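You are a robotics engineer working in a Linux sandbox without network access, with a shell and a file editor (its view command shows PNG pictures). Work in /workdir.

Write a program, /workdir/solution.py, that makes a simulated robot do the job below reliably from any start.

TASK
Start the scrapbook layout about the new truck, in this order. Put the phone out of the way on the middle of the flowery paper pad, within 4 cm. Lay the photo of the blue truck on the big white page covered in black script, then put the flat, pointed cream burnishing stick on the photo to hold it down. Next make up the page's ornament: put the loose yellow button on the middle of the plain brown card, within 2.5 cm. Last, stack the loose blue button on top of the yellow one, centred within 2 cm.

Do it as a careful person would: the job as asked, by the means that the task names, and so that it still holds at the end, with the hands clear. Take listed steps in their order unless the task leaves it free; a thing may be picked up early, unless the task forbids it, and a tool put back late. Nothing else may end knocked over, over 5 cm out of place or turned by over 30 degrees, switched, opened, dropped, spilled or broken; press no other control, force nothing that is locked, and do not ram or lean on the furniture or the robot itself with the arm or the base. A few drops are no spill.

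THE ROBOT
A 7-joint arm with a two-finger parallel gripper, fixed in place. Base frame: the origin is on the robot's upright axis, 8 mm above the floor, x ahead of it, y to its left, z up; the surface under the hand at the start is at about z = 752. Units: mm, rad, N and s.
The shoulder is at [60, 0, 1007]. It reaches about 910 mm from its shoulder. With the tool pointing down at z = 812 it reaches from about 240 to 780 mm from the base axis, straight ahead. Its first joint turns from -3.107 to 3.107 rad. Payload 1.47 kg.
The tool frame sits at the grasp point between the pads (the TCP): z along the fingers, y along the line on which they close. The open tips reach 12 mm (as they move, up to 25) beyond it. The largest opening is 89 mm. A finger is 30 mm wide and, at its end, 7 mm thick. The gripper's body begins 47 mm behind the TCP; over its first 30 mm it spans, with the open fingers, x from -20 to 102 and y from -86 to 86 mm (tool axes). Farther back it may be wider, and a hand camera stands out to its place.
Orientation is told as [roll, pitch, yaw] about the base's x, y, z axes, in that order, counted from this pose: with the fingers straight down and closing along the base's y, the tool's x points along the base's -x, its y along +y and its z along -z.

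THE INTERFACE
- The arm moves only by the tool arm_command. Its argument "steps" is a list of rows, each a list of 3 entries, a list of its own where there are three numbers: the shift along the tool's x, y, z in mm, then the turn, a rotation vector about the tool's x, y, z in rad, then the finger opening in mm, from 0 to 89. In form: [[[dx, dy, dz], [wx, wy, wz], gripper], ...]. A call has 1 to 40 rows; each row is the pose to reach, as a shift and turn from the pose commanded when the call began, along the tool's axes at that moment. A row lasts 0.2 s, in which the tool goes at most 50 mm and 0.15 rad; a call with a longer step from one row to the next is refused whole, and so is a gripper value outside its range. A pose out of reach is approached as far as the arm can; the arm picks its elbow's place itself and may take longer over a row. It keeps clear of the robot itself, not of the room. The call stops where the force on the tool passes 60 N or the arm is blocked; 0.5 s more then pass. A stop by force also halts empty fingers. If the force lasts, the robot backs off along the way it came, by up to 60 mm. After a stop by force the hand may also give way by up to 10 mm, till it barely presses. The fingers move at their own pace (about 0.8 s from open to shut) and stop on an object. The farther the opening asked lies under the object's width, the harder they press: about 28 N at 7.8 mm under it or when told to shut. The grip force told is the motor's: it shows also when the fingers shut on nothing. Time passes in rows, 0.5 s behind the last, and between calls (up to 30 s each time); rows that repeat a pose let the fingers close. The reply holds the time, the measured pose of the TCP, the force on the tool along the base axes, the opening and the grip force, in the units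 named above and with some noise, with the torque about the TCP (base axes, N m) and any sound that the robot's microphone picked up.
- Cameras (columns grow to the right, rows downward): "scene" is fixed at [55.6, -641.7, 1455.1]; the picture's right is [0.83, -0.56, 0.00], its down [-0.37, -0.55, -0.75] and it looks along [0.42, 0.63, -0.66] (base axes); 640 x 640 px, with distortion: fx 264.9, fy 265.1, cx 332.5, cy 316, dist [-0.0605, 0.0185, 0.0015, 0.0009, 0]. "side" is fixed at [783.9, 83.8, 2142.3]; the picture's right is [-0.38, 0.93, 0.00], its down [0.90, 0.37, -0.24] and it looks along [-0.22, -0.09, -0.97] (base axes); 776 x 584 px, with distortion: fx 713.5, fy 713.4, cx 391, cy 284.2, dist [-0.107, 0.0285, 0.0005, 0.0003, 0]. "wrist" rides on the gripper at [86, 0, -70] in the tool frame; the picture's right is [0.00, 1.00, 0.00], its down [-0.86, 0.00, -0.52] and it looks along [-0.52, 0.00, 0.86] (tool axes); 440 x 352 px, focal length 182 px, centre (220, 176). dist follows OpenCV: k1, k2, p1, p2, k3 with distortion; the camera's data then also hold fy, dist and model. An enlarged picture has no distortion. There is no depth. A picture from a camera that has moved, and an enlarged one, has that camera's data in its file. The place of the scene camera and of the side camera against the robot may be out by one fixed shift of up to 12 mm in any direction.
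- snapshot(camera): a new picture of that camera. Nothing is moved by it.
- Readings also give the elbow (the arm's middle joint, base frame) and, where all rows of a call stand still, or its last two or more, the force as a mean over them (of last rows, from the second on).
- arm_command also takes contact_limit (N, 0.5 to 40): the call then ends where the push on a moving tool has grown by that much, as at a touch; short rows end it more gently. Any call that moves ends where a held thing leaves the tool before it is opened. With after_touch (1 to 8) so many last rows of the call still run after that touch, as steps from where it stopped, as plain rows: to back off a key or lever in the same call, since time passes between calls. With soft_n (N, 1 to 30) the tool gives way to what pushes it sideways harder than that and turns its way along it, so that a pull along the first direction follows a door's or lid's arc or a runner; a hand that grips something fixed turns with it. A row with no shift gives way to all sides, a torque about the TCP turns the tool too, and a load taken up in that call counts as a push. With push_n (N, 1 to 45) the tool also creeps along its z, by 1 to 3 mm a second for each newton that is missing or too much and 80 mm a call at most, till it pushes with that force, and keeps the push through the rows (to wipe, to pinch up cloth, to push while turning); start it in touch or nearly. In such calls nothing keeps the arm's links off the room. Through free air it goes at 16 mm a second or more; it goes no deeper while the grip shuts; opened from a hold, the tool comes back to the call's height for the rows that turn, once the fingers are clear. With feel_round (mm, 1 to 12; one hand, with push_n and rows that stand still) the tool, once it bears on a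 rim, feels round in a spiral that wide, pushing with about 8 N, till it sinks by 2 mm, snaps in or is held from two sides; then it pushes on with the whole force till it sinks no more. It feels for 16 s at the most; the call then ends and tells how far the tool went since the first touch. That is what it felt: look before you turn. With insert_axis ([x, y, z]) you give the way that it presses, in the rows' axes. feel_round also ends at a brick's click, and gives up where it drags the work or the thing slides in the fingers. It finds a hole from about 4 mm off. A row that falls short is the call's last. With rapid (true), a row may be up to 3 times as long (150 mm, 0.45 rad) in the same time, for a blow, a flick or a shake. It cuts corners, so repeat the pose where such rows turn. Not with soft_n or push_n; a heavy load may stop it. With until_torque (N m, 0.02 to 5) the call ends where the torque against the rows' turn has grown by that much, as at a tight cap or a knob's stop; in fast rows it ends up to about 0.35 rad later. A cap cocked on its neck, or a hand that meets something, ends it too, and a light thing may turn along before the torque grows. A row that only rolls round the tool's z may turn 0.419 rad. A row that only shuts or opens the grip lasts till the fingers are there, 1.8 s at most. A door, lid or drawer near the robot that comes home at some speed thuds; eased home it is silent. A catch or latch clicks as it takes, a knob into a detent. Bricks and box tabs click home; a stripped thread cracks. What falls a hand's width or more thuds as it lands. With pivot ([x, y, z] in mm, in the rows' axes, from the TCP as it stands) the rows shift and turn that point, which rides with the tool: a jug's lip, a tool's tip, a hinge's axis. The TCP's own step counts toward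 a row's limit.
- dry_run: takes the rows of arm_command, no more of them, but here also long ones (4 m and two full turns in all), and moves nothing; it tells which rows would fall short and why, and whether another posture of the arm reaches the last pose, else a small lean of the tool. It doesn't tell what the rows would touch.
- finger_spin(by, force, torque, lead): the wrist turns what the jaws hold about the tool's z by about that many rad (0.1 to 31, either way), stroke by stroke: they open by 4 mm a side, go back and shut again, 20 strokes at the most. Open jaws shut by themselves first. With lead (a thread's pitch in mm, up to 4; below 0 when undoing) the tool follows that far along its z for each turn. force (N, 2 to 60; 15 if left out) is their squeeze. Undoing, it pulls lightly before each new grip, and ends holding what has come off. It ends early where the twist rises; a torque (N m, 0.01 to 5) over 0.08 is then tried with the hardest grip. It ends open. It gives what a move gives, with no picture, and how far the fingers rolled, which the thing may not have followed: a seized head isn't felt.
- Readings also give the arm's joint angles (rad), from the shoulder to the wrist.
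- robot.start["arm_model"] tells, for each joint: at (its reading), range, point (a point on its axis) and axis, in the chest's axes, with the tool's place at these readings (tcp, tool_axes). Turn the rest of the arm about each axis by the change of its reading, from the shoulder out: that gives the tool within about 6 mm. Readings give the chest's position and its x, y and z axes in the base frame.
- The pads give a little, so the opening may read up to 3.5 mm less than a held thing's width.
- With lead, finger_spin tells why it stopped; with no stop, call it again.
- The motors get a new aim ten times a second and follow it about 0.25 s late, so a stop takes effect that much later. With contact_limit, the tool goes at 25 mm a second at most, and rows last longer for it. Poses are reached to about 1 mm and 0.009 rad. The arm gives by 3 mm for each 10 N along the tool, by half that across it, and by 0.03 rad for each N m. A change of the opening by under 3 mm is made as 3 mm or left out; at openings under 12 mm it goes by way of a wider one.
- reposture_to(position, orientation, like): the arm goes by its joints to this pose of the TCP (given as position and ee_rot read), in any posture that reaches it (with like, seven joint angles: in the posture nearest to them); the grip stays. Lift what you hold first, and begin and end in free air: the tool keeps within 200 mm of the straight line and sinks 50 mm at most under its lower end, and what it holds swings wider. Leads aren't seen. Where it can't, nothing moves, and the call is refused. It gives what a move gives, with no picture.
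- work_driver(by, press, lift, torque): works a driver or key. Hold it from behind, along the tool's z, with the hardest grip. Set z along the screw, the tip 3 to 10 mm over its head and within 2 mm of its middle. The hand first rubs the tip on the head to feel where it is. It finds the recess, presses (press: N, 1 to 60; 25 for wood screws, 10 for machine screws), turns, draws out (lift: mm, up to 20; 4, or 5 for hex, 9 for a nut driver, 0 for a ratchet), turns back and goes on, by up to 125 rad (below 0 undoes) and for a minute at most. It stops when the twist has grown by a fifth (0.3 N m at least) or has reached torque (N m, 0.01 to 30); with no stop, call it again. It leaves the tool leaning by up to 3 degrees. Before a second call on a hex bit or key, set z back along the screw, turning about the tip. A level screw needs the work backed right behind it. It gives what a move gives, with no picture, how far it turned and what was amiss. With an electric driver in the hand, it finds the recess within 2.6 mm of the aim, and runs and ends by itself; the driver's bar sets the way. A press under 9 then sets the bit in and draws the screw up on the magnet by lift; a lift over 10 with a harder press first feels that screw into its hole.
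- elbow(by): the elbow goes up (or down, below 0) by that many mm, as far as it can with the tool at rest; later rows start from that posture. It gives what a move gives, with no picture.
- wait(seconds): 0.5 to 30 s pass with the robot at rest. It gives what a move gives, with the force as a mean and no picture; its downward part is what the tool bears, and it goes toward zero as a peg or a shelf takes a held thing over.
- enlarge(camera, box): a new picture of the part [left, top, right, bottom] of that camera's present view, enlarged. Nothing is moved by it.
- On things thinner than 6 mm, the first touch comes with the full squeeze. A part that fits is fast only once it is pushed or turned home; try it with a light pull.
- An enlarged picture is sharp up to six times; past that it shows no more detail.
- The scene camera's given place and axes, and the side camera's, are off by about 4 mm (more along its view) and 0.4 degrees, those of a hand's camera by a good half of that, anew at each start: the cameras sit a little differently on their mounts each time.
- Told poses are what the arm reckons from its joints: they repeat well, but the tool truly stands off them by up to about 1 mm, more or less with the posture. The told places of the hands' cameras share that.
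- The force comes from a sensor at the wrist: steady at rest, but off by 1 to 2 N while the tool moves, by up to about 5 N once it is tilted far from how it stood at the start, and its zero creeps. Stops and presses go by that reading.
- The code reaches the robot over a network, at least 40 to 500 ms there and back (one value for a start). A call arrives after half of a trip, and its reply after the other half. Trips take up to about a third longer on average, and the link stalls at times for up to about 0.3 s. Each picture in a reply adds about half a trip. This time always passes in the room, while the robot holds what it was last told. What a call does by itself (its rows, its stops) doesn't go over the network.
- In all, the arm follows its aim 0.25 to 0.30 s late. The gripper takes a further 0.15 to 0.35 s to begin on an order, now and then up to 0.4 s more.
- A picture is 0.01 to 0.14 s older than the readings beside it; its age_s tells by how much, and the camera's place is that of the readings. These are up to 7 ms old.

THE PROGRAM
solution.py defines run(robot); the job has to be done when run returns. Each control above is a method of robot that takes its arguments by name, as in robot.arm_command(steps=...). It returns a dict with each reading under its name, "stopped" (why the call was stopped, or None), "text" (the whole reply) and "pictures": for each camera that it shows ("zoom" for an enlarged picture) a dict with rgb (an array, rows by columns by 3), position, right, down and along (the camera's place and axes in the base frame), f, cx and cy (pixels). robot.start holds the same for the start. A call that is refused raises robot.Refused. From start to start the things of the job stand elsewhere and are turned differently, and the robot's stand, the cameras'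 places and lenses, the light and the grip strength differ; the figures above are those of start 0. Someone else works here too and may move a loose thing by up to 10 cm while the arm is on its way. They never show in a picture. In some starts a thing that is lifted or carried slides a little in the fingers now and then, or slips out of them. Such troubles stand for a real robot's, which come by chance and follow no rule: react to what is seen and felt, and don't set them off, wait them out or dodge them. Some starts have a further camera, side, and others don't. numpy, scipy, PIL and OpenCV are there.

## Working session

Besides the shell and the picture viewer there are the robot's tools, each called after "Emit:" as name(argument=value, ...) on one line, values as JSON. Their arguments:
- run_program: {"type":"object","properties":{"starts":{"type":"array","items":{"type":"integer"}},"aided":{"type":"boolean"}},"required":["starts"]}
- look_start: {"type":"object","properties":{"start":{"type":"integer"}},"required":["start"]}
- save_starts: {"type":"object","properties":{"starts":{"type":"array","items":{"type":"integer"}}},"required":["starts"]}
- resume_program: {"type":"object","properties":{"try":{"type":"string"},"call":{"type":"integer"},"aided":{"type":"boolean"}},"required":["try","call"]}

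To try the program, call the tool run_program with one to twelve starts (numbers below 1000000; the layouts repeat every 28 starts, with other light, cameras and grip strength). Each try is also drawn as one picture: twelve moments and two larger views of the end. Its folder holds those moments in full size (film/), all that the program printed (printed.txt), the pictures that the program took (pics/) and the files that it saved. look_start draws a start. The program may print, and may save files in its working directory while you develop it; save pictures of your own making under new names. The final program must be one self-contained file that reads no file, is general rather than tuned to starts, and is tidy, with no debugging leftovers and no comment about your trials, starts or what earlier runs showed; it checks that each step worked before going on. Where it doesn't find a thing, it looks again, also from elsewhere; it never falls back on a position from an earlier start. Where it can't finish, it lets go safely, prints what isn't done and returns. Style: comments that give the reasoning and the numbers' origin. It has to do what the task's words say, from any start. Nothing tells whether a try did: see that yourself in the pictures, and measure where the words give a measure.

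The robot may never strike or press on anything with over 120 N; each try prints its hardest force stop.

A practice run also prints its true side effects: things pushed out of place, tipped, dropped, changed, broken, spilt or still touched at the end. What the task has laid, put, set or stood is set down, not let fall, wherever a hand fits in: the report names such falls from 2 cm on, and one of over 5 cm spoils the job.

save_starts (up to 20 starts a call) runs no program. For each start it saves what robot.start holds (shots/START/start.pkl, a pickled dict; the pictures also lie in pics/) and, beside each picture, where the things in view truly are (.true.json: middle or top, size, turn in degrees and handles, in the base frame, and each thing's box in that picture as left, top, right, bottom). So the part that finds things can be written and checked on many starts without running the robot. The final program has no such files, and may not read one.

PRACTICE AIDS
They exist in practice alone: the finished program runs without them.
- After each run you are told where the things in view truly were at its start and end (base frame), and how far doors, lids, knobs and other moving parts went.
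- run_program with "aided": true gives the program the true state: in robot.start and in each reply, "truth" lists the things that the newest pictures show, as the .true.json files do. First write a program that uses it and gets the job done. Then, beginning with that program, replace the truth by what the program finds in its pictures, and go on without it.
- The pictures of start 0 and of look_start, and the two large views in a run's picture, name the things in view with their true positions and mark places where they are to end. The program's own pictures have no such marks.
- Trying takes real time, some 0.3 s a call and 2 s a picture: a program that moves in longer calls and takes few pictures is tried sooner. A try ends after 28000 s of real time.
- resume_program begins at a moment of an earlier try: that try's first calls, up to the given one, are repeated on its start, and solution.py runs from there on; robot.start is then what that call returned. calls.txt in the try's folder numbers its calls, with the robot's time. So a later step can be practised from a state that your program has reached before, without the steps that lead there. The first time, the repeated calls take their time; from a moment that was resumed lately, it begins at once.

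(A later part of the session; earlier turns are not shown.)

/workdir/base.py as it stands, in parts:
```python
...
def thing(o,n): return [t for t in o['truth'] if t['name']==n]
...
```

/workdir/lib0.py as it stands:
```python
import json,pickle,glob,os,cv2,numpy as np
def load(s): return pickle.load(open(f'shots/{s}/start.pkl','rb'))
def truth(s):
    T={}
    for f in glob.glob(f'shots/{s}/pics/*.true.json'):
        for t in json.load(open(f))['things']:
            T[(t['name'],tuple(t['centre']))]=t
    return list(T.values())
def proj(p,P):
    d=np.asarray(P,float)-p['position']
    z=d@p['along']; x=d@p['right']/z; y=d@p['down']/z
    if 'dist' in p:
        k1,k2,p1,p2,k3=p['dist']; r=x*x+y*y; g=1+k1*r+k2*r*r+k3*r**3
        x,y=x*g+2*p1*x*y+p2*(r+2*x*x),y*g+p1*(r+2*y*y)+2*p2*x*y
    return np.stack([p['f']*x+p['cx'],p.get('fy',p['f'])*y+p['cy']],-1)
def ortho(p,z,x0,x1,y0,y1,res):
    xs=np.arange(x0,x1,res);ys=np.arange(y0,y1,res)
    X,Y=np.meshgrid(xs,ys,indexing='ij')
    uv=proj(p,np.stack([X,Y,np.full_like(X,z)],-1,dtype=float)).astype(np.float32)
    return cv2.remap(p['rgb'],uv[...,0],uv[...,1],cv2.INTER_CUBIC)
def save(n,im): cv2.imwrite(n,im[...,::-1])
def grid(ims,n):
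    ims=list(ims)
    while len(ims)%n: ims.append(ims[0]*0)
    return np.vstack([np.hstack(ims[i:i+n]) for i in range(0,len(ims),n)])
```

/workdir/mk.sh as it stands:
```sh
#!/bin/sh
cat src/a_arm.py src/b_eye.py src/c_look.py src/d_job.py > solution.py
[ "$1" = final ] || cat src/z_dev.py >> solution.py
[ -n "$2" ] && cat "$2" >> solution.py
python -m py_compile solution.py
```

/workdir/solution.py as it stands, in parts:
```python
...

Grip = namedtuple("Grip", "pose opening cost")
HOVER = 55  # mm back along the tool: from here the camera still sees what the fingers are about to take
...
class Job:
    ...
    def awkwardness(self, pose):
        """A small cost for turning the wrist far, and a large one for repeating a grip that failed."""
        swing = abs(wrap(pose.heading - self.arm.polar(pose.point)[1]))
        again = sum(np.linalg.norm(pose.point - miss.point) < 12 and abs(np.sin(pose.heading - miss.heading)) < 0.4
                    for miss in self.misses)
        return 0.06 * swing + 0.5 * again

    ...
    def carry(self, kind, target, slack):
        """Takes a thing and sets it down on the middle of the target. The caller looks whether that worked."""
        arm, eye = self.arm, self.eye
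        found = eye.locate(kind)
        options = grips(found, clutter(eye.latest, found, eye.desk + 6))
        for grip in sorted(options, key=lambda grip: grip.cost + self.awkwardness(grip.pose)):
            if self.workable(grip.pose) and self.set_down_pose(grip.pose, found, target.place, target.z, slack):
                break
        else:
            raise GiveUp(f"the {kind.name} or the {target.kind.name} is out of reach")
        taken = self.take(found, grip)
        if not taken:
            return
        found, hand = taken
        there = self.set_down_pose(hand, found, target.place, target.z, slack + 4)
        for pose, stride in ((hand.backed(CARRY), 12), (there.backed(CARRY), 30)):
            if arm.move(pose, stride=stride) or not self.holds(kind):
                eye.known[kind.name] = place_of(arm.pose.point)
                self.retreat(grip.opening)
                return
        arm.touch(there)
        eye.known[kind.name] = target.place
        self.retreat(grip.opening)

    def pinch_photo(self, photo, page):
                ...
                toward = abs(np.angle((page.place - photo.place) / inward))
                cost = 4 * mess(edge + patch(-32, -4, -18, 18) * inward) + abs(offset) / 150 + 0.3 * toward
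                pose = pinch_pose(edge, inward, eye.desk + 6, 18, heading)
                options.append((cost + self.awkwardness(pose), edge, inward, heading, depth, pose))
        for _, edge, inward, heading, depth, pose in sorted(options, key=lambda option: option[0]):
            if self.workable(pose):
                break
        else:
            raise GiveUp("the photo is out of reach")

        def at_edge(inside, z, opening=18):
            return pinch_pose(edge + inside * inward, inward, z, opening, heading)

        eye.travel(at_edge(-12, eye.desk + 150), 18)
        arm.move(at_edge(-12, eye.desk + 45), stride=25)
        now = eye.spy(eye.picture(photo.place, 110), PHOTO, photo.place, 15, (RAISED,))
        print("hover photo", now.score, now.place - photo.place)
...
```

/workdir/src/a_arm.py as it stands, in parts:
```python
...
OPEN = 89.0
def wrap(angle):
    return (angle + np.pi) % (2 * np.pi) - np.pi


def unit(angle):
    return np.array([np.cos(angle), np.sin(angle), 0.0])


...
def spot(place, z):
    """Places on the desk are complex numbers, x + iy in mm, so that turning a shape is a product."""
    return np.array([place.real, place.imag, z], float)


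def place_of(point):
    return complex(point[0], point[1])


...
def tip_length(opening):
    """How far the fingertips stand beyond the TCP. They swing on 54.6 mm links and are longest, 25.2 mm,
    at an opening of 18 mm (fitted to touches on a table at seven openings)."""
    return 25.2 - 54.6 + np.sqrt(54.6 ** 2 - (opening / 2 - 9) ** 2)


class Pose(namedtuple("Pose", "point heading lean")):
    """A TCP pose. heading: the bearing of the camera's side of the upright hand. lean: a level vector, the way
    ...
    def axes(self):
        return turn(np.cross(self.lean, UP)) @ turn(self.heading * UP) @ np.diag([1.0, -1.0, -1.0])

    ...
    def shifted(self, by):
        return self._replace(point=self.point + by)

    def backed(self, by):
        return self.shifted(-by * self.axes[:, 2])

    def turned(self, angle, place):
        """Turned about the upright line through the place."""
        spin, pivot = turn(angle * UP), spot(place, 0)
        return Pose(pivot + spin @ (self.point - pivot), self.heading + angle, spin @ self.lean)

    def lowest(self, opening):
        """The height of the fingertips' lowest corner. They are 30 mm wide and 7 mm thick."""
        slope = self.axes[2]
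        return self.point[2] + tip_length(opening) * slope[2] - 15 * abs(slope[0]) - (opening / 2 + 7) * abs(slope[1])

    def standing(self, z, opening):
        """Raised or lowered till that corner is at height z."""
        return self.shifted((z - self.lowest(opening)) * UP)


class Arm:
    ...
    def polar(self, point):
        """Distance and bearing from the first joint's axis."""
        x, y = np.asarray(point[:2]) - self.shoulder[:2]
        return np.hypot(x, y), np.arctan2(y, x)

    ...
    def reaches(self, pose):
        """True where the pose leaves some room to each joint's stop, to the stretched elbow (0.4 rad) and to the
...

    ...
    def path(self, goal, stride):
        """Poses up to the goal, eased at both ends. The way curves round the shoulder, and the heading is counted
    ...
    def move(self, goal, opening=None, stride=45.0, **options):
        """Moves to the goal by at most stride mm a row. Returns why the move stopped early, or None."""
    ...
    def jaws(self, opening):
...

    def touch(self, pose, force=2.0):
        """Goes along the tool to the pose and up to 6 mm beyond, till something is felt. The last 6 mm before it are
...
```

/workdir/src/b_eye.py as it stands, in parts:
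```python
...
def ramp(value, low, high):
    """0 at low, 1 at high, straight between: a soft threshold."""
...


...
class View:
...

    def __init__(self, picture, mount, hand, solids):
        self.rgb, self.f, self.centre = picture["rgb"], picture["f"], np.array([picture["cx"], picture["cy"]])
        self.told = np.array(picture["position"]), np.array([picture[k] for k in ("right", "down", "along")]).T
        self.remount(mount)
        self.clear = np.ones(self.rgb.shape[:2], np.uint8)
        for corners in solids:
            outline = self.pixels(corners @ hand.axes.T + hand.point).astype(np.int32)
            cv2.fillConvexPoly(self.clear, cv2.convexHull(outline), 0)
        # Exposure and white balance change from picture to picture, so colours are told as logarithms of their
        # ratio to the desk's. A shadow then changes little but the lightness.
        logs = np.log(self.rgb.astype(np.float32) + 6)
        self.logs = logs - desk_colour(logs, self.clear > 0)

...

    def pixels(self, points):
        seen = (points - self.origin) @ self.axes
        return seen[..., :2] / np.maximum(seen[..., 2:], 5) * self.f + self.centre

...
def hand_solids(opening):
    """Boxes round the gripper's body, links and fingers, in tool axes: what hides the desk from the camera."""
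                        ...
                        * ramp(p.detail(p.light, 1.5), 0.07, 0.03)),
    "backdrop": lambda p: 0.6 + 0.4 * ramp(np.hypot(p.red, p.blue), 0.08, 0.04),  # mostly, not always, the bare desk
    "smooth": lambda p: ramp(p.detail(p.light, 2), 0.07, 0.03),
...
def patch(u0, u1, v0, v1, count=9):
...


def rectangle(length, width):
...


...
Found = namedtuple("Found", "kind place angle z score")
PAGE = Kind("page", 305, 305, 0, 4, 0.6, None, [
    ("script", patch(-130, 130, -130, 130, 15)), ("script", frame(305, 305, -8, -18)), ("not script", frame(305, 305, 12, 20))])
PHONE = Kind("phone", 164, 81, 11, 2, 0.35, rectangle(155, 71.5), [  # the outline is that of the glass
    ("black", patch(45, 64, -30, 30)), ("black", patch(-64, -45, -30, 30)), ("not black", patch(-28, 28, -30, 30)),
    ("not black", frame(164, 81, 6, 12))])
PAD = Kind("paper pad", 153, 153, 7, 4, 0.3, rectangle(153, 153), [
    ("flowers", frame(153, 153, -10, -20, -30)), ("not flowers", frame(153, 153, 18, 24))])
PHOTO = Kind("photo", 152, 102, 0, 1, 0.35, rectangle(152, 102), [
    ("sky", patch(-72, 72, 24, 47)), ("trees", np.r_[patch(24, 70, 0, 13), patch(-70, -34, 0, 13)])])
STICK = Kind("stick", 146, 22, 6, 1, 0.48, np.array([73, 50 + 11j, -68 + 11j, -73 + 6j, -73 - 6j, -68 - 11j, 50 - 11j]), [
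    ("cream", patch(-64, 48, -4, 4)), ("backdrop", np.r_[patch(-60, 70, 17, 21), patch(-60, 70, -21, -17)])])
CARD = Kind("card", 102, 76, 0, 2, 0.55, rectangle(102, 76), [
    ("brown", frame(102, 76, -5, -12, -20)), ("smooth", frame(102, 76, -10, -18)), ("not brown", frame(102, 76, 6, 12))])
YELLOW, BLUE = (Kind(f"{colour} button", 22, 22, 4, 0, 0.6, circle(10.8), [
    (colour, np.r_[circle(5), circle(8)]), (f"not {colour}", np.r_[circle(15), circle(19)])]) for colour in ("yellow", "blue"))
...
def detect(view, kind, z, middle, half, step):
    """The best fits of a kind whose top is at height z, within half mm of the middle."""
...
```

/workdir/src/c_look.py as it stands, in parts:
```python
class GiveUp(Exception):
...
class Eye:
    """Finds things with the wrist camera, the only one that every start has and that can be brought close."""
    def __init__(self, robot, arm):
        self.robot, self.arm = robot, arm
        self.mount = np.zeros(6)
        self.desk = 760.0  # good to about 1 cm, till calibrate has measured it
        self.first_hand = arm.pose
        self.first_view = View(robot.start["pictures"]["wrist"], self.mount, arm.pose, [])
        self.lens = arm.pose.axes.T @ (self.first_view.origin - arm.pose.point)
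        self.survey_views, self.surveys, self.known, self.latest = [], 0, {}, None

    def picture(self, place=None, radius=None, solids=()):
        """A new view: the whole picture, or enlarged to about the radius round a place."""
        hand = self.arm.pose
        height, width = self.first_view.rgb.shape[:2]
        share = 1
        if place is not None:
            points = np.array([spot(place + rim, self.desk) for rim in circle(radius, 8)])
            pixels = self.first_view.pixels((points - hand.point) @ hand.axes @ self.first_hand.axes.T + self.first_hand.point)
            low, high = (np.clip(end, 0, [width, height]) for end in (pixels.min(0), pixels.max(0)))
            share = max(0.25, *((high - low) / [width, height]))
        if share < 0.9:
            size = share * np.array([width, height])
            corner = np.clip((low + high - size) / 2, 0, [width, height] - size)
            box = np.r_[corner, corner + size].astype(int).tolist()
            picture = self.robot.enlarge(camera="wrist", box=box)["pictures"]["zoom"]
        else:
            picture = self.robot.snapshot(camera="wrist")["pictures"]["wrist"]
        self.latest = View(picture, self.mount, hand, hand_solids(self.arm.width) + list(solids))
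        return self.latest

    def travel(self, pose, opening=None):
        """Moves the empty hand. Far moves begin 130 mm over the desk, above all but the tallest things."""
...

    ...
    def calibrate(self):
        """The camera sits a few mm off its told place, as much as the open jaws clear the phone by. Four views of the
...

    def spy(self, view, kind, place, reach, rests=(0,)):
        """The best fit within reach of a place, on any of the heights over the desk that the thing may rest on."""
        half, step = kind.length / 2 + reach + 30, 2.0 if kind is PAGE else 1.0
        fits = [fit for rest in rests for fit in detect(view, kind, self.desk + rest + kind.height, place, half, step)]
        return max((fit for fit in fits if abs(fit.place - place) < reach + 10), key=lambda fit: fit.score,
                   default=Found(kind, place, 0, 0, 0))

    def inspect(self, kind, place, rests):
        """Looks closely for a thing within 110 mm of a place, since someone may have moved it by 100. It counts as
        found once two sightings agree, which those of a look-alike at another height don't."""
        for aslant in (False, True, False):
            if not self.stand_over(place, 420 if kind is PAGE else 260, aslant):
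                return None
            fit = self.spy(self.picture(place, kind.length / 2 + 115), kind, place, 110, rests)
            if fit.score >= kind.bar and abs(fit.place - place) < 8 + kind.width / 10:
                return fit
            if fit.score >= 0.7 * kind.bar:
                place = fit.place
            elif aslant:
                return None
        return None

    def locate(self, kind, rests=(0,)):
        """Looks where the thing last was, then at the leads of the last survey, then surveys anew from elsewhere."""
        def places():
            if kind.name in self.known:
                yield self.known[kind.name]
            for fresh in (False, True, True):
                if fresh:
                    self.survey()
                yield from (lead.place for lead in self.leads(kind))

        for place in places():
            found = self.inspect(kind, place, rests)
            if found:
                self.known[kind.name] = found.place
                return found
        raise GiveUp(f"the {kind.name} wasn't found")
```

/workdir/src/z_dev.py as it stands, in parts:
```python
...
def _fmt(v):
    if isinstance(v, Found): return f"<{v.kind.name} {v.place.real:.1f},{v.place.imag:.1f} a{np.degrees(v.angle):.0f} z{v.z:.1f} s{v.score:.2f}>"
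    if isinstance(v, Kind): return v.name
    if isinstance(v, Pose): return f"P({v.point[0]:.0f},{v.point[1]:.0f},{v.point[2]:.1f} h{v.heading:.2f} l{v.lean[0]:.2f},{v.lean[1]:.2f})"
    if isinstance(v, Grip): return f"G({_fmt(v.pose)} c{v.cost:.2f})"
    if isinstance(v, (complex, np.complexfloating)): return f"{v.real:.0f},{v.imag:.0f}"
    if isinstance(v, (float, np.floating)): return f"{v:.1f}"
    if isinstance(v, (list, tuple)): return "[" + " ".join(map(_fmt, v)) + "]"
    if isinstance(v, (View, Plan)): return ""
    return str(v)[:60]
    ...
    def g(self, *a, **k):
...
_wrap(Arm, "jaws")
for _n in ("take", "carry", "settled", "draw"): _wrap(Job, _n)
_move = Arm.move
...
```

View /workdir/runs/011_start0/film.png

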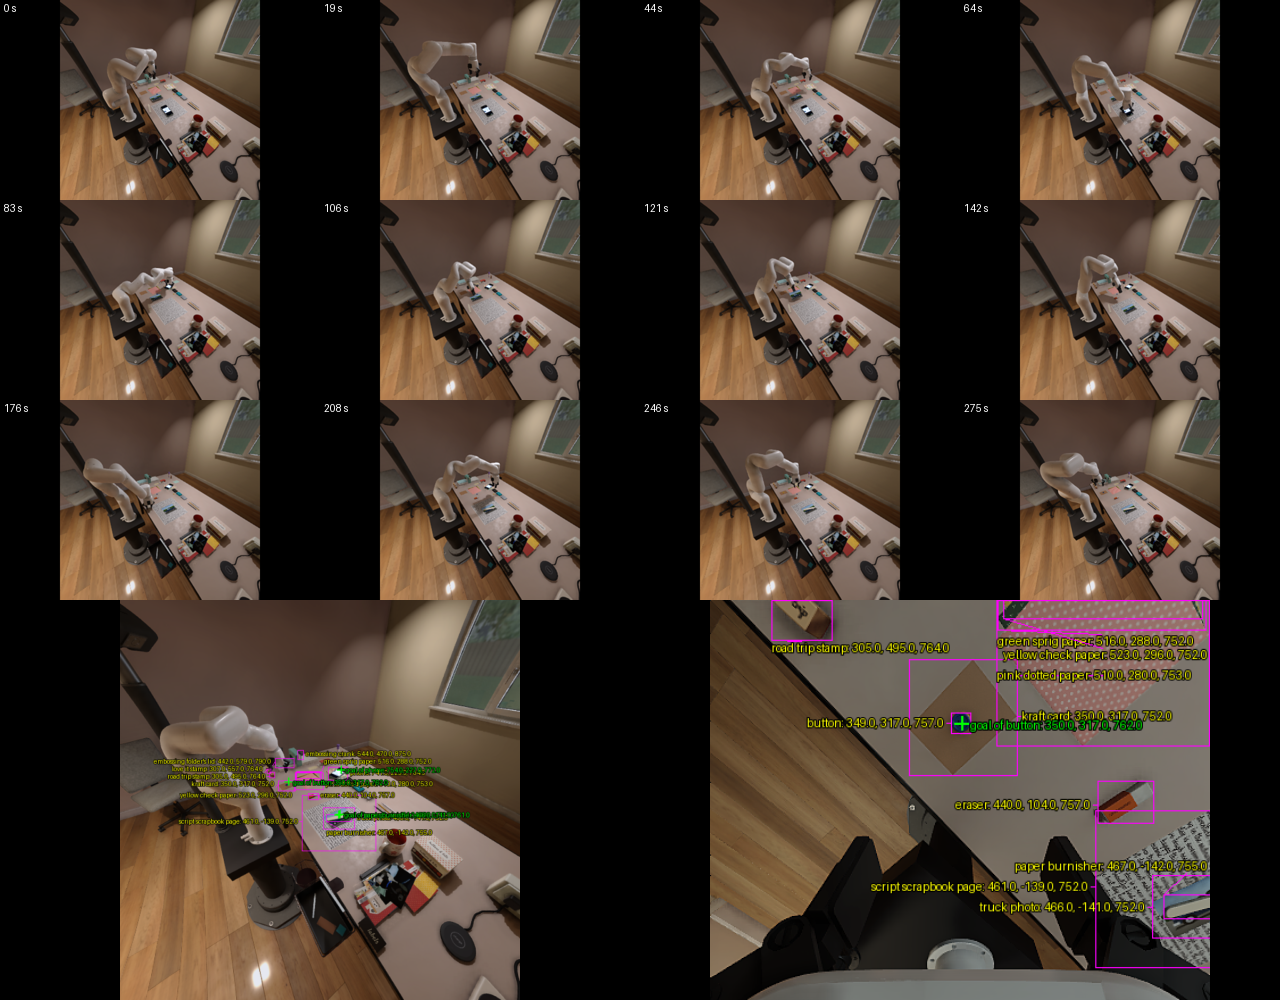

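```bash
cd /workdir && python - <<'EOF'
def edit(f,*pairs):
    s=open(f).read()
    for a,b in zip(pairs[::2],pairs[1::2]):
        assert a in s,a
        s=s.replace(a,b)
    open(f,'w').write(s)
edit('src/b_eye.py','''        for corners in solids:
            outline = self.pixels(corners @ hand.axes.T + hand.point).astype(np.int32)
            cv2.fillConvexPoly(self.clear, cv2.convexHull(outline), 0)
''','''        for corners in hand_solids(opening):
            self.hide(corners @ hand.axes.T + hand.point)
''','hand, solids):','hand, opening):','''    def pixels(self, points):''','''    def hide(self, points):
        cv2.fillConvexPoly(self.clear, cv2.convexHull(self.pixels(points).astype(np.int32)), 0)

    def pixels(self, points):''','0.6 + 0.4 * ramp(np.hypot(p.red, p.blue)','0.7 + 0.3 * ramp(np.hypot(p.red, p.blue)')
edit('src/c_look.py','arm.pose, [])','arm.pose, OPEN)','radius=None, solids=()):','radius=None):','hand_solids(self.arm.width) + list(solids))','self.arm.width)',
'''    def spy(self, view, kind, place, reach, rests=(0,)):
        """The best fit within reach of a place, on any of the heights over the desk that the thing may rest on."""
''','''    def spy(self, kind, place, reach, rests):
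        """The best fit in the latest view within reach of a place, on any of the heights over the desk that the
        thing may rest on."""
''','detect(view, kind, self.desk + rest','detect(self.latest, kind, self.desk + rest',
'''            fit = self.spy(self.picture(place, kind.length / 2 + 115), kind, place, 110, rests)
''','''            self.picture(place, kind.length / 2 + 115)
            fit = self.spy(kind, place, 110, rests)
''','''    def locate(self, kind, rests=(0,)):''','''    def beneath(self, found, target):
        """The target as the latest view shows it round a thing that lies on it. What is hidden stays where it was."""
        rim = found.place + rectangle(found.kind.length + 6, found.kind.width + 6) * np.exp(1j * found.angle)
        self.latest.hide(np.array([spot(place, z) for place in rim for z in (found.z, self.desk)]))
        fit = self.spy(target.kind, target.place, 110, (target.z - target.kind.height - self.desk,))
        return fit if fit.score >= target.kind.bar else target

    def locate(self, kind, rests=(0,)):''')
EOF
cat > src/d_job.py <<'EOF'


HOVER = 55  # mm back along the tool: from here the camera still sees what the fingers are about to take
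CARRY = 32  # mm under a carried thing: twice the ink pads' height, and no long fall if it slips
RAISED = 11  # mm: how high the photo lies where it rests on the eraser
PINCH_LEAN = 0.87  # rad: the farthest that the hand can lean before its lower knuckle meets the desk
PINCH_OPENING = 18  # mm: the fingers are longest here

Grip = namedtuple("Grip", "pose opening cost")
# within: how far off the target's middle the thing may end, the task's measure less a margin for the camera's error.
# short: how far short of that middle it may be set down where the arm reaches no farther.
Step = namedtuple("Step", "words kind target within short")
STEPS = [
    Step("put the phone on the paper pad", PHONE, PAD, 33, 20),
    Step("lay the photo on the page", PHOTO, PAGE, 70, 0),  # it then lies on the page all round
    Step("put the stick on the photo", STICK, PHOTO, 25, 0),
    Step("put the yellow button on the card", YELLOW, CARD, 12, 0),  # half the measure: the blue one comes on top
    Step("stack the blue button on the yellow one", BLUE, YELLOW, 7, 0),  # farther out it would tip off
]


def grips(found, mess):
    """Ways to take a flat thing across its width, with the fingertips level with its underside. The hand leans where
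    reach demands it, but a lean lifts part of the fingertips, so it is limited by the thing's height."""
    kind = found.kind
    opening = min(OPEN, kind.width + 16)
    if kind.symmetry:
        headings, rolls = (found.angle, found.angle + np.pi), (0, 0.03, -0.03, 0.06, -0.06, 0.1, -0.1)
        # The phone's side keys begin 22 mm from its middle, and a finger spans 15 mm to either side.
        offsets = (0,) if kind is PHONE else (0, 12, -12, 24, -24)
    else:
        headings, rolls, offsets = np.arange(24) * np.pi / 12, (0,), (0, 4, -4, 8, -8)
    finger = patch(-16, 16, kind.width / 2 + 4, opening / 2 + 13)
    options = []
    for heading, offset in itertools.product(headings, offsets):
        middle = found.place + offset * np.exp(1j * heading)
        crowding = mess(middle + np.r_[finger, -finger] * np.exp(1j * heading))
        for lean, roll in itertools.product((0, 0.05, 0.1, 0.15, 0.22, 0.3, 0.38, -0.05, -0.1, -0.2, -0.3), rolls):
            # A long thing is always met by the fingers' low corner; a round one only where its middle lies.
            gap = abs(roll) * (kind.width + 7) + (0 if kind.symmetry else 15 * abs(lean) - offset * lean)
            if gap > 0.55 * kind.height:
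                continue
            pose = Pose(spot(middle, 0), heading, lean * unit(heading) + roll * unit(heading + np.pi / 2))
            pose = pose.backed(tip_length(kind.width) - kind.height / 2).standing(found.z - kind.height, kind.width)
            cost = 3 * crowding + 2 * gap / kind.height + abs(lean) + 1.5 * abs(offset) / kind.length
            options.append(Grip(pose, opening, cost))
    return options


class Pinch(namedtuple("Pinch", "edge inward side depth")):
    """A hold on the photo's faces at a place on its edge, depth mm from its middle line. The hand leans inward, one
    finger under the other, with the camera to one side."""

    def pose(self, inside, z, opening):
        """The hand with the lower finger's inner tip so far inside the edge, at height z."""
        pose = Pose(spot(self.edge + inside * self.inward, z), np.angle(self.inward * self.side), PINCH_LEAN * spot(self.inward, 0))
        apart = pose.axes[:, 1] * np.sign(pose.axes[2, 1])
        return pose.backed(tip_length(opening)).shifted(apart * opening / 2)


class Job:
    def __init__(self, robot):
        self.arm = Arm(robot)
        self.eye = Eye(robot, self.arm)
        self.misses = []  # hand poses at which a grip came up empty

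    def awkwardness(self, pose):
        """A small cost for turning the wrist far, and a large one for repeating a grip that failed."""
        swing = abs(wrap(pose.heading - self.arm.polar(pose.point)[1]))
        again = sum(np.linalg.norm(pose.point - miss.point) < 12 and abs(np.sin(pose.heading - miss.heading)) < 0.4
                    for miss in self.misses)
        return 0.06 * swing + 0.5 * again

    def workable(self, pose):
        return self.arm.reaches(pose) and self.arm.reaches(pose.backed(HOVER))

    def holds(self, kind):
        """The pads give by up to 3.5 mm. Shut on nothing the jaws read 0, on the photo 1.7 mm."""
        return 0.7 < self.arm.width < 4 if kind is PHOTO else kind.width - 5 < self.arm.width < kind.width + 3

    def retreat(self, opening):
        self.arm.jaws(opening)
        self.arm.move(self.arm.pose.backed(HOVER), stride=20)

    def let_go(self):
        """Sets down whatever is still in the jaws where it is, opens them and backs off."""
        arm = self.arm
        if arm.opening == 0 and arm.width > 0.7:
            arm.move(arm.pose.standing(self.eye.desk - 3, arm.width), stride=2, contact_limit=3)
        self.retreat(min(OPEN, arm.width + 16) if arm.opening == 0 else arm.opening)

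    def convey(self, kind, pose, stride):
        """Moves with a thing held. If it is lost or the way is barred, lets go and returns False."""
        if not self.arm.move(pose, stride=stride) and self.holds(kind):
            return True
        self.eye.known[kind.name] = place_of(self.arm.pose.backed(-25 - 50 * (kind is PHOTO)).point)
        self.let_go()
        return False

    def set_down_pose(self, hand, found, target, short, turns=None):
        """The pose that has the held thing on the target's middle, or at most so far short of it; None if there is none."""
        bearing = self.arm.polar(spot(target.place, 0))[1]
        if turns is None and found.kind is STICK:
            # Near the photo's diagonal it lies wholly on the photo and leaves some of the trees to be seen.
            turns = wrap(target.angle - found.angle + np.array([0.4, -0.4, np.pi + 0.4, np.pi - 0.4]))
            turns = sorted(turns, key=lambda angle: abs(wrap(hand.heading + angle - bearing)))
        elif turns is None:
            turns = bearing - hand.heading + np.array([0, 0.5, -0.5, 1.2, -1.2, 2.0, -2.0, 2.6, -2.6])
        for less, angle in itertools.product(np.unique([0, short / 2, short]), turns):
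            shift = spot(target.place - less * np.exp(1j * bearing) - found.place, target.z - found.z + found.kind.height)
            pose = hand.turned(angle, found.place).shifted(shift)
            if self.workable(pose):
                return pose
        return None

    def take(self, found, grip):
        """Grips a thing. Returns it as it was last seen, or None if it had been moved or was missed."""
        arm, eye, kind = self.arm, self.eye, found.kind
        eye.travel(grip.pose.backed(HOVER + 60), grip.opening)
        eye.travel(grip.pose.backed(HOVER))
        floor = found.z - kind.height
        eye.picture(found.place, kind.length / 2 + 40)
        now = eye.spy(kind, found.place, 15, (floor - eye.desk,))
        if now.score < 0.6 * kind.bar or abs(now.place - found.place) > 8:
            return None
        twist = wrap(2 * (now.angle - found.angle)) / 2 if kind.symmetry else 0
        pose = grip.pose.turned(twist / 2, found.place).shifted(spot(now.place - found.place, 0))
        arm.move(pose.backed(HOVER - 20), stride=10)
        arm.touch(pose.backed((floor - pose.lowest(grip.opening)) / -pose.axes[2, 2]))
        # The fingers lengthen as they close. Shut, they are to clear what they have touched by 0.6 mm.
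        floor = arm.pose.lowest(grip.opening)
        arm.move(arm.pose.standing(floor + 0.6, kind.width), stride=3)
        arm.jaws(0)
        if self.holds(kind):
            return now._replace(z=floor + kind.height)
        self.misses.append(pose)
        self.retreat(grip.opening)
        return None

    def carry(self, step, found, target):
        """Takes a thing and sets it down on the target's middle. Returns the target as it was last seen."""
        arm, eye, kind = self.arm, self.eye, found.kind
        options = grips(found, clutter(eye.latest, found, eye.desk + 6))
        for grip in sorted(options, key=lambda grip: grip.cost + self.awkwardness(grip.pose)):
            if self.workable(grip.pose) and self.set_down_pose(grip.pose, found, target, step.short):
                break
        else:
            raise GiveUp(f"the {kind.name} or the {target.kind.name} is out of reach")
        found = self.take(found, grip)
        if not found:
            return target
        hand = arm.pose
        there = self.set_down_pose(hand, found, target, step.short + 5) or self.set_down_pose(grip.pose, found, target, step.short + 5)
        if not self.convey(kind, hand.backed(CARRY), 12):
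            return target
        if not kind.symmetry:
            # A button hides little, so one picture from 35 mm short shows both how it sits in the jaws and the target.
            if not self.convey(kind, there.backed(CARRY).shifted(-35 * unit(there.heading)), 30):
                return target
            held = (spot(found.place, found.z) - hand.point) @ hand.axes @ arm.pose.axes.T + arm.pose.point
            eye.picture(target.place, 130)
            seen = eye.spy(kind, place_of(held), 6, (held[2] - kind.height - eye.desk,))
            found = seen if seen.score > 0.4 * kind.bar else found._replace(place=place_of(held), z=held[2])
            target = eye.beneath(found, target)
            there = self.set_down_pose(arm.pose, found, target, 5, [0]) or self.set_down_pose(arm.pose, found, target, 5)
            if not there:
                raise GiveUp(f"the {target.kind.name} has been moved out of reach")
        if self.convey(kind, there.backed(CARRY), 30):
            arm.touch(there)
            eye.known[kind.name] = place_of(there.backed(-20).point)
            self.retreat(grip.opening)
        return target

    def choose_pinch(self, photo, page):
        """Where on its edge to take the photo, clear of what lies beside it and best facing the page, and where that
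        place on the edge is to go."""
        eye, options = self.eye, []
        mess = clutter(eye.latest, photo, eye.desk + 3)
        for outward, depth, room in ((1j, 51, 45), (-1j, 51, 45), (1, 76, 20), (-1, 76, 20)):
            inward = -outward * np.exp(1j * photo.angle)
            for offset, side in itertools.product(np.linspace(-room, room, 7), (1j, -1j)):
                pinch = Pinch(photo.place + (1j * offset - depth) * inward, inward, side, depth)
                cost = 4 * mess(pinch.edge + patch(-32, -4, -18, 18) * inward) + abs(offset) / 150
                cost += 0.3 * abs(np.angle((page.place - photo.place) / inward)) + self.awkwardness(pinch.pose(0, eye.desk, 0))
                options.append((cost, pinch))
        for (_, pinch), angle in itertools.product(sorted(options, key=lambda option: option[0]), (0, 0.3, -0.3, 0.6, -0.6)):
            spin = np.exp(1j * angle)
            goal = pinch._replace(edge=page.place + (pinch.edge - photo.place) * spin, inward=pinch.inward * spin)
            if all(self.workable(end.pose(0, eye.desk + 6, PINCH_OPENING)) for end in (pinch, goal)):
                return pinch, goal
        raise GiveUp("the photo is out of reach")

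    def lay_photo(self, photo, page):
        """The photo's edges stand free over the eraser, so a finger fits under one."""
        arm, eye, wide = self.arm, self.eye, PINCH_OPENING
        pinch, goal = self.choose_pinch(photo, page)
        eye.travel(pinch.pose(-12, eye.desk + 150, wide), wide)
        arm.move(pinch.pose(-12, eye.desk + 45, wide), stride=25)
        eye.picture(photo.place, 110)
        now = eye.spy(PHOTO, photo.place, 15, (RAISED,))
        if now.score < PHOTO.bar or abs(now.place - photo.place) > 6:
            return
        arm.move(pinch.pose(-12, eye.desk + 13, wide), stride=5, contact_limit=3)
        arm.move(pinch.pose(-12, eye.desk, wide), stride=1.3, contact_limit=2)
        low = arm.pose.point[2] - pinch.pose(0, 0, wide).point[2] + 0.7
        # The finger's sloping face meets the edge 6 mm in; 10 mm makes sure of it and leaves the photo on the eraser.
        for inside, z in ((-12, low), (10, low), (10, low + 8)):
            arm.move(pinch.pose(inside, z, wide), stride=4)
        arm.jaws(0)
        if not self.holds(PHOTO):
            self.misses.append(pinch.pose(0, eye.desk, 0))
            self.retreat(wide)
            return
        # It hangs in line with the fingers. Its far edge is to clear the eraser, and, once on the page, to stay
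        # where it touches while the hand comes down and back.
        droop, span = 2 * pinch.depth * np.cos(PINCH_LEAN), 2 * pinch.depth * (1 - np.sin(PINCH_LEAN))
        for pose, stride in ((pinch.pose(10, low + droop + 15, 0), 12), (goal.pose(6 + span, low + droop + 15, 0), 25),
                             (goal.pose(6, low + 10, 0), 6)):
            if not self.convey(PHOTO, pose, stride):
                return
        eye.known[PHOTO.name] = page.place
        arm.jaws(14)
        arm.move(arm.pose.shifted(spot(-20 * goal.inward, 2)), stride=4)
        self.retreat(14)

    def rests(self, step, laid):
        """The heights over the desk at which to look for a step's thing."""
        return (0, RAISED) if step.kind is PHOTO else (step.target.height,) if laid else (0,)

    def do(self, step):
        eye = self.eye
        target = eye.locate(step.target, (0, RAISED) if step.target is PHOTO else (0,))
        for attempt in range(7):
            near = abs(eye.known.get(step.kind.name, 0) - target.place) < target.kind.width / 2
            found = eye.locate(step.kind, self.rests(step, near))
            if abs(found.place - target.place) < step.within + 60:
                view = eye.latest.clear.copy()
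                target = eye.beneath(found, target)
                eye.latest.clear = view
            if attempt and abs(found.place - target.place) < step.within:
                return
            if step.kind is PHOTO:
                self.lay_photo(found, target)
            else:
                target = self.carry(step, found, target)
        raise GiveUp("six attempts failed")


def run(robot):
    job, left = Job(robot), list(STEPS)
    try:
        job.eye.calibrate()
        while left:
            job.do(left[0])
            left.pop(0)
    except (GiveUp, robot.Refused) as trouble:
        job.let_go()
        print(f"Stopped, as {trouble}. Not done: {'; '.join(step.words for step in left)}.")
EOF
sed -i 's/"take", "carry", "settled", "draw"/"take", "carry", "do", "draw", "lay_photo", "let_go", "choose_pinch"/' src/z_dev.py
sed -i 's/    if isinstance(v, Kind): return v.name/    if isinstance(v, Kind): return v.name\n    if isinstance(v, Step): return "step " + v.kind.name/' src/z_dev.py
./mk.sh dev
cat > plan_test.py <<'EOF'
from lib0 import *
exec(''.join(open(f'src/{f}.py').read() for f in('a_arm','b_eye','c_look','d_job')))
import time
def yaw(t):
    if 'yaw' in t: return np.radians(t['yaw'])+(np.pi/2 if t['name']=='phone' else 0)
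    c=np.array(t['own_corners']); e=c[2]-c[1]; return np.arctan2(e[1],e[0])
for s in range(28):
    class R: start=load(s)
    j=Job(R); T=truth(s); g=lambda n:[t for t in T if t['name']==n]
    z=g('script scrapbook page')[0]['centre'][2]; j.eye.desk=z
    F=lambda k,t:Found(k,complex(*t['centre'][:2]),yaw(t),z+k.height,1)
    page=F(PAGE,g('script scrapbook page')[0]); photo=F(PHOTO,g('truck photo')[0]); card=F(CARD,g('kraft card')[0]); out=[]; t0=time.time()
    for f,t,sh in [(F(PHONE,g('phone')[0]),F(PAD,g('paper pad')[0]),20),(F(STICK,g('paper burnisher')[0]),photo._replace(place=page.place),0)]+[(F(YELLOW,b),card,0) for b in g('button')]:
        for gr in sorted(grips(f,lambda p:0),key=lambda gr:gr.cost+j.awkwardness(gr.pose)):
            th=j.workable(gr.pose) and j.set_down_pose(gr.pose,f,t,sh)
            if th:
                u=unit(gr.pose.heading); l=gr.pose.lean@u; r=np.cross(u,gr.pose.lean)[2]; of=(gr.pose.backed(-(tip_length(f.kind.width)-f.kind.height/2)).point-spot(f.place,0))@u
                short=abs(place_of(th.backed(-10).point)-t.place)
                if gr.cost>.01 or short>5: out.append(f"{f.kind.name[:5]} r{j.arm.polar(spot(f.place,0))[0]:.0f} l{l:.2f} ro{r:.2f} of{of:.0f} sh{short:.0f}")
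                break
        else: out.append(f.kind.name+' NONE')
    clutter=lambda *a:(lambda p:0)
    p,go=j.choose_pinch(photo,page)
    print(s,out,'pinch',np.round(p.inward*np.exp(-1j*photo.angle),1),round(np.angle(go.inward/p.inward),1),round(time.time()-t0,1))
EOF
python plan_test.py
```

```text
0 ['phone r395 l0.00 ro0.00 of0 sh20'] pinch -1j -0.0 0.3
1 ['phone r469 l-0.05 ro-0.00 of0 sh10'] pinch -1j -0.0 0.5
2 ['phone r426 l-0.10 ro0.00 of0 sh20'] pinch -1j -0.0 0.7
3 ['phone r572 l-0.05 ro-0.00 of0 sh20'] pinch -1j -0.0 0.5
4 ['yello r741 l0.10 ro0.00 of0 sh1', 'yello r715 l0.00 ro0.00 of-4 sh4'] pinch -1j -0.0 1.6
5 ['phone r603 l-0.10 ro0.00 of0 sh20'] pinch -1j -0.0 0.7
6 ['phone r529 l0.10 ro0.00 of0 sh20'] pinch -1j -0.0 1.3
7 ['phone r571 l0.38 ro0.00 of0 sh10'] pinch -1j -0.0 3.3
8 [] pinch -1j -0.0 0.2
9 ['phone r693 l-0.20 ro0.00 of0 sh20', 'yello r727 l0.05 ro-0.00 of0 sh1', 'yello r727 l0.05 ro-0.00 of0 sh1'] pinch -1j -0.0 2.8
10 ['phone r508 l0.00 ro0.00 of0 sh10', 'yello r730 l0.05 ro0.00 of0 sh1'] pinch -1j -0.0 0.6
11 ['phone r599 l0.30 ro0.00 of0 sh20'] pinch -1j -0.0 1.7
12 [] pinch -1j -0.0 0.2
13 ['phone r555 l0.00 ro0.00 of0 sh20'] pinch -1j -0.0 0.3
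14 ['phone r521 l-0.05 ro0.00 of0 sh20', 'yello r744 l0.10 ro-0.00 of0 sh1'] pinch -1j -0.0 1.9
15 ['phone r498 l0.00 ro0.00 of0 sh10', 'yello r732 l0.05 ro0.00 of-4 sh5'] pinch -1j -0.0 1.3
16 ['phone r467 l0.30 ro0.00 of0 sh20', 'yello r725 l0.05 ro0.00 of0 sh1'] pinch -1j 0.0 3.2
17 ['phone r645 l-0.05 ro0.00 of0 sh20'] pinch -1j -0.0 0.5
18 ['phone r616 l0.15 ro0.00 of0 sh20'] pinch -1j -0.0 1.9
19 ['phone r290 l-0.05 ro0.00 of0 sh20'] pinch -1j -0.0 0.6
20 [] pinch -1j -0.0 0.2
21 ['phone r558 l0.00 ro0.00 of0 sh20'] pinch -1j -0.0 0.3
22 [] pinch -1j -0.0 0.2
23 ['yello r736 l0.05 ro0.00 of-4 sh5'] pinch -1j -0.0 1.5
24 [] pinch -1j -0.0 0.2
25 ['phone r695 l0.22 ro-0.00 of0 sh20'] pinch -1j -0.0 2.3
26 ['phone r738 l0.22 ro0.00 of0 sh10'] pinch -1j -0.0 0.6
27 [] pinch -1j -0.0 0.2
```

```bash
cd /workdir && cat > ed.py <<'EOF'
def edit(f,*pairs):
    s=open(f).read()
    for a,b in zip(pairs[::2],pairs[1::2]):
        assert s.count(a)==1,(s.count(a),a)
        s=s.replace(a,b)
    open(f,'w').write(s)
def between(f,a,b,new):
    s=open(f).read(); i=s.index(a); j=s.index(b,i) if b else len(s)
    open(f,'w').write(s[:i]+new+s[j:])
EOF
python - <<'EOF'
from ed import *
f='src/d_job.py'
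between(f,'    def set_down_pose','    def take(','''    def choose_grip(self, step, found, target):
        """The best grip with which the arm reaches both ends of the way, the turn to give the thing, and its goal."""
        eye, bearing = self.eye, self.arm.polar(spot(target.place, 0))[1]
        options = [(grip.cost + self.awkwardness(grip.pose) + short / 120, grip, short)
                   for grip in grips(found, clutter(eye.latest, found, eye.desk + 6)) for short in step.shorts]
        for _, grip, short in sorted(options, key=lambda option: option[0]):
            if not self.workable(grip.pose):
                continue
            if found.kind is STICK:
                # Near the photo's diagonal it lies wholly on the photo and leaves some of the trees to be seen.
                swings = wrap(target.angle - bearing + np.array([0.4, -0.4, np.pi + 0.4, np.pi - 0.4]))
            else:
                swings = (0, 0.6, -0.6, 1.5, -1.5, 2.6, -2.6)
            goal = spot(target.place - short * np.exp(1j * bearing), target.z)
            for swing in sorted(swings, key=abs):
                angle = bearing + swing - grip.pose.heading
                if self.workable(setting_down(grip.pose, found, angle, goal)):
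                    return grip, angle, goal
        raise GiveUp(f"the {found.kind.name} or the {target.kind.name} is out of reach")

''')
between(f,'        options = grips(found, clutter(eye.latest, found, eye.desk + 6))\n','        if not self.convey(kind, hand.backed','''        grip, angle, goal = self.choose_grip(step, found, target)
        found = self.take(found, grip)
        if not found:
            return target
        hand = arm.pose
        there = setting_down(hand, found, angle, goal)
''')
between(f,'            there = self.set_down_pose(arm.pose','        if self.convey(kind, there.backed(CARRY), 30)','''            there = setting_down(arm.pose, found, 0, spot(target.place, target.z))
''')
edit(f,'class Pinch(','''def setting_down(hand, found, angle, goal):
    """The pose at which the thing that the hand holds, turned by the angle, has its underside's middle at the goal."""
    return hand.turned(angle, found.place).shifted(goal - spot(found.place, found.z - found.kind.height))


class Pinch(''','within short")','within shorts")','# short: how','# shorts: how','33, 20)','33, (0, 10, 20))','70, 0)','70, (0,))','25, 0)','25, (0,))','12, 0)','12, (0,))','7, 0)','7, (0,))')
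EOF
sed -i 's/"choose_pinch"/"choose_pinch", "choose_grip"/' src/z_dev.py; ./mk.sh dev
cat > lg.py <<'EOF'
# short digest of the newest run: only what is unusual
import glob,re,sys,json,os
run=sys.argv[1] if len(sys.argv)>1 and sys.argv[1]!='-' else sorted(glob.glob('runs/*'))[-1].split('/')[1][:3]
for d in sorted(glob.glob(f'runs/{run}_*'),key=lambda x:int(x.split('start')[1].split('_')[0])):
    if not os.path.exists(d+'/log.txt'): print(d,'no log'); continue
    L=open(d+'/log.txt').read().split('\n'); out=[]
    n=lambda k:sum(k in l for l in L)
    sc={}
    for l in L:
        m=re.search(r' spy (.*?) -?\d+,-?\d+ (\d+) .* s(\d\.\d+)>',l)
        if m: sc.setdefault(m[1].split()[0][:5].replace('paper','pad'),[]).append(m[3][1:]+{'15':'h','6':'g'}.get(m[2],''))
        if 'MOVE' in l or 'let_go' in l or ('take' in l and l.rstrip().endswith('None')) or ' draw' in l: out.append('     '+l[:170])
    print(d[5:],'surveys',n(' survey '),'carries',n(' carry '),'lays',n(' lay_photo '),'done',n(' do step'),L[-2],'|',' '.join(k+':'+','.join(v) for k,v in sc.items()))
    for o in out: print(o)
EOF
```

```text
(no output)
```

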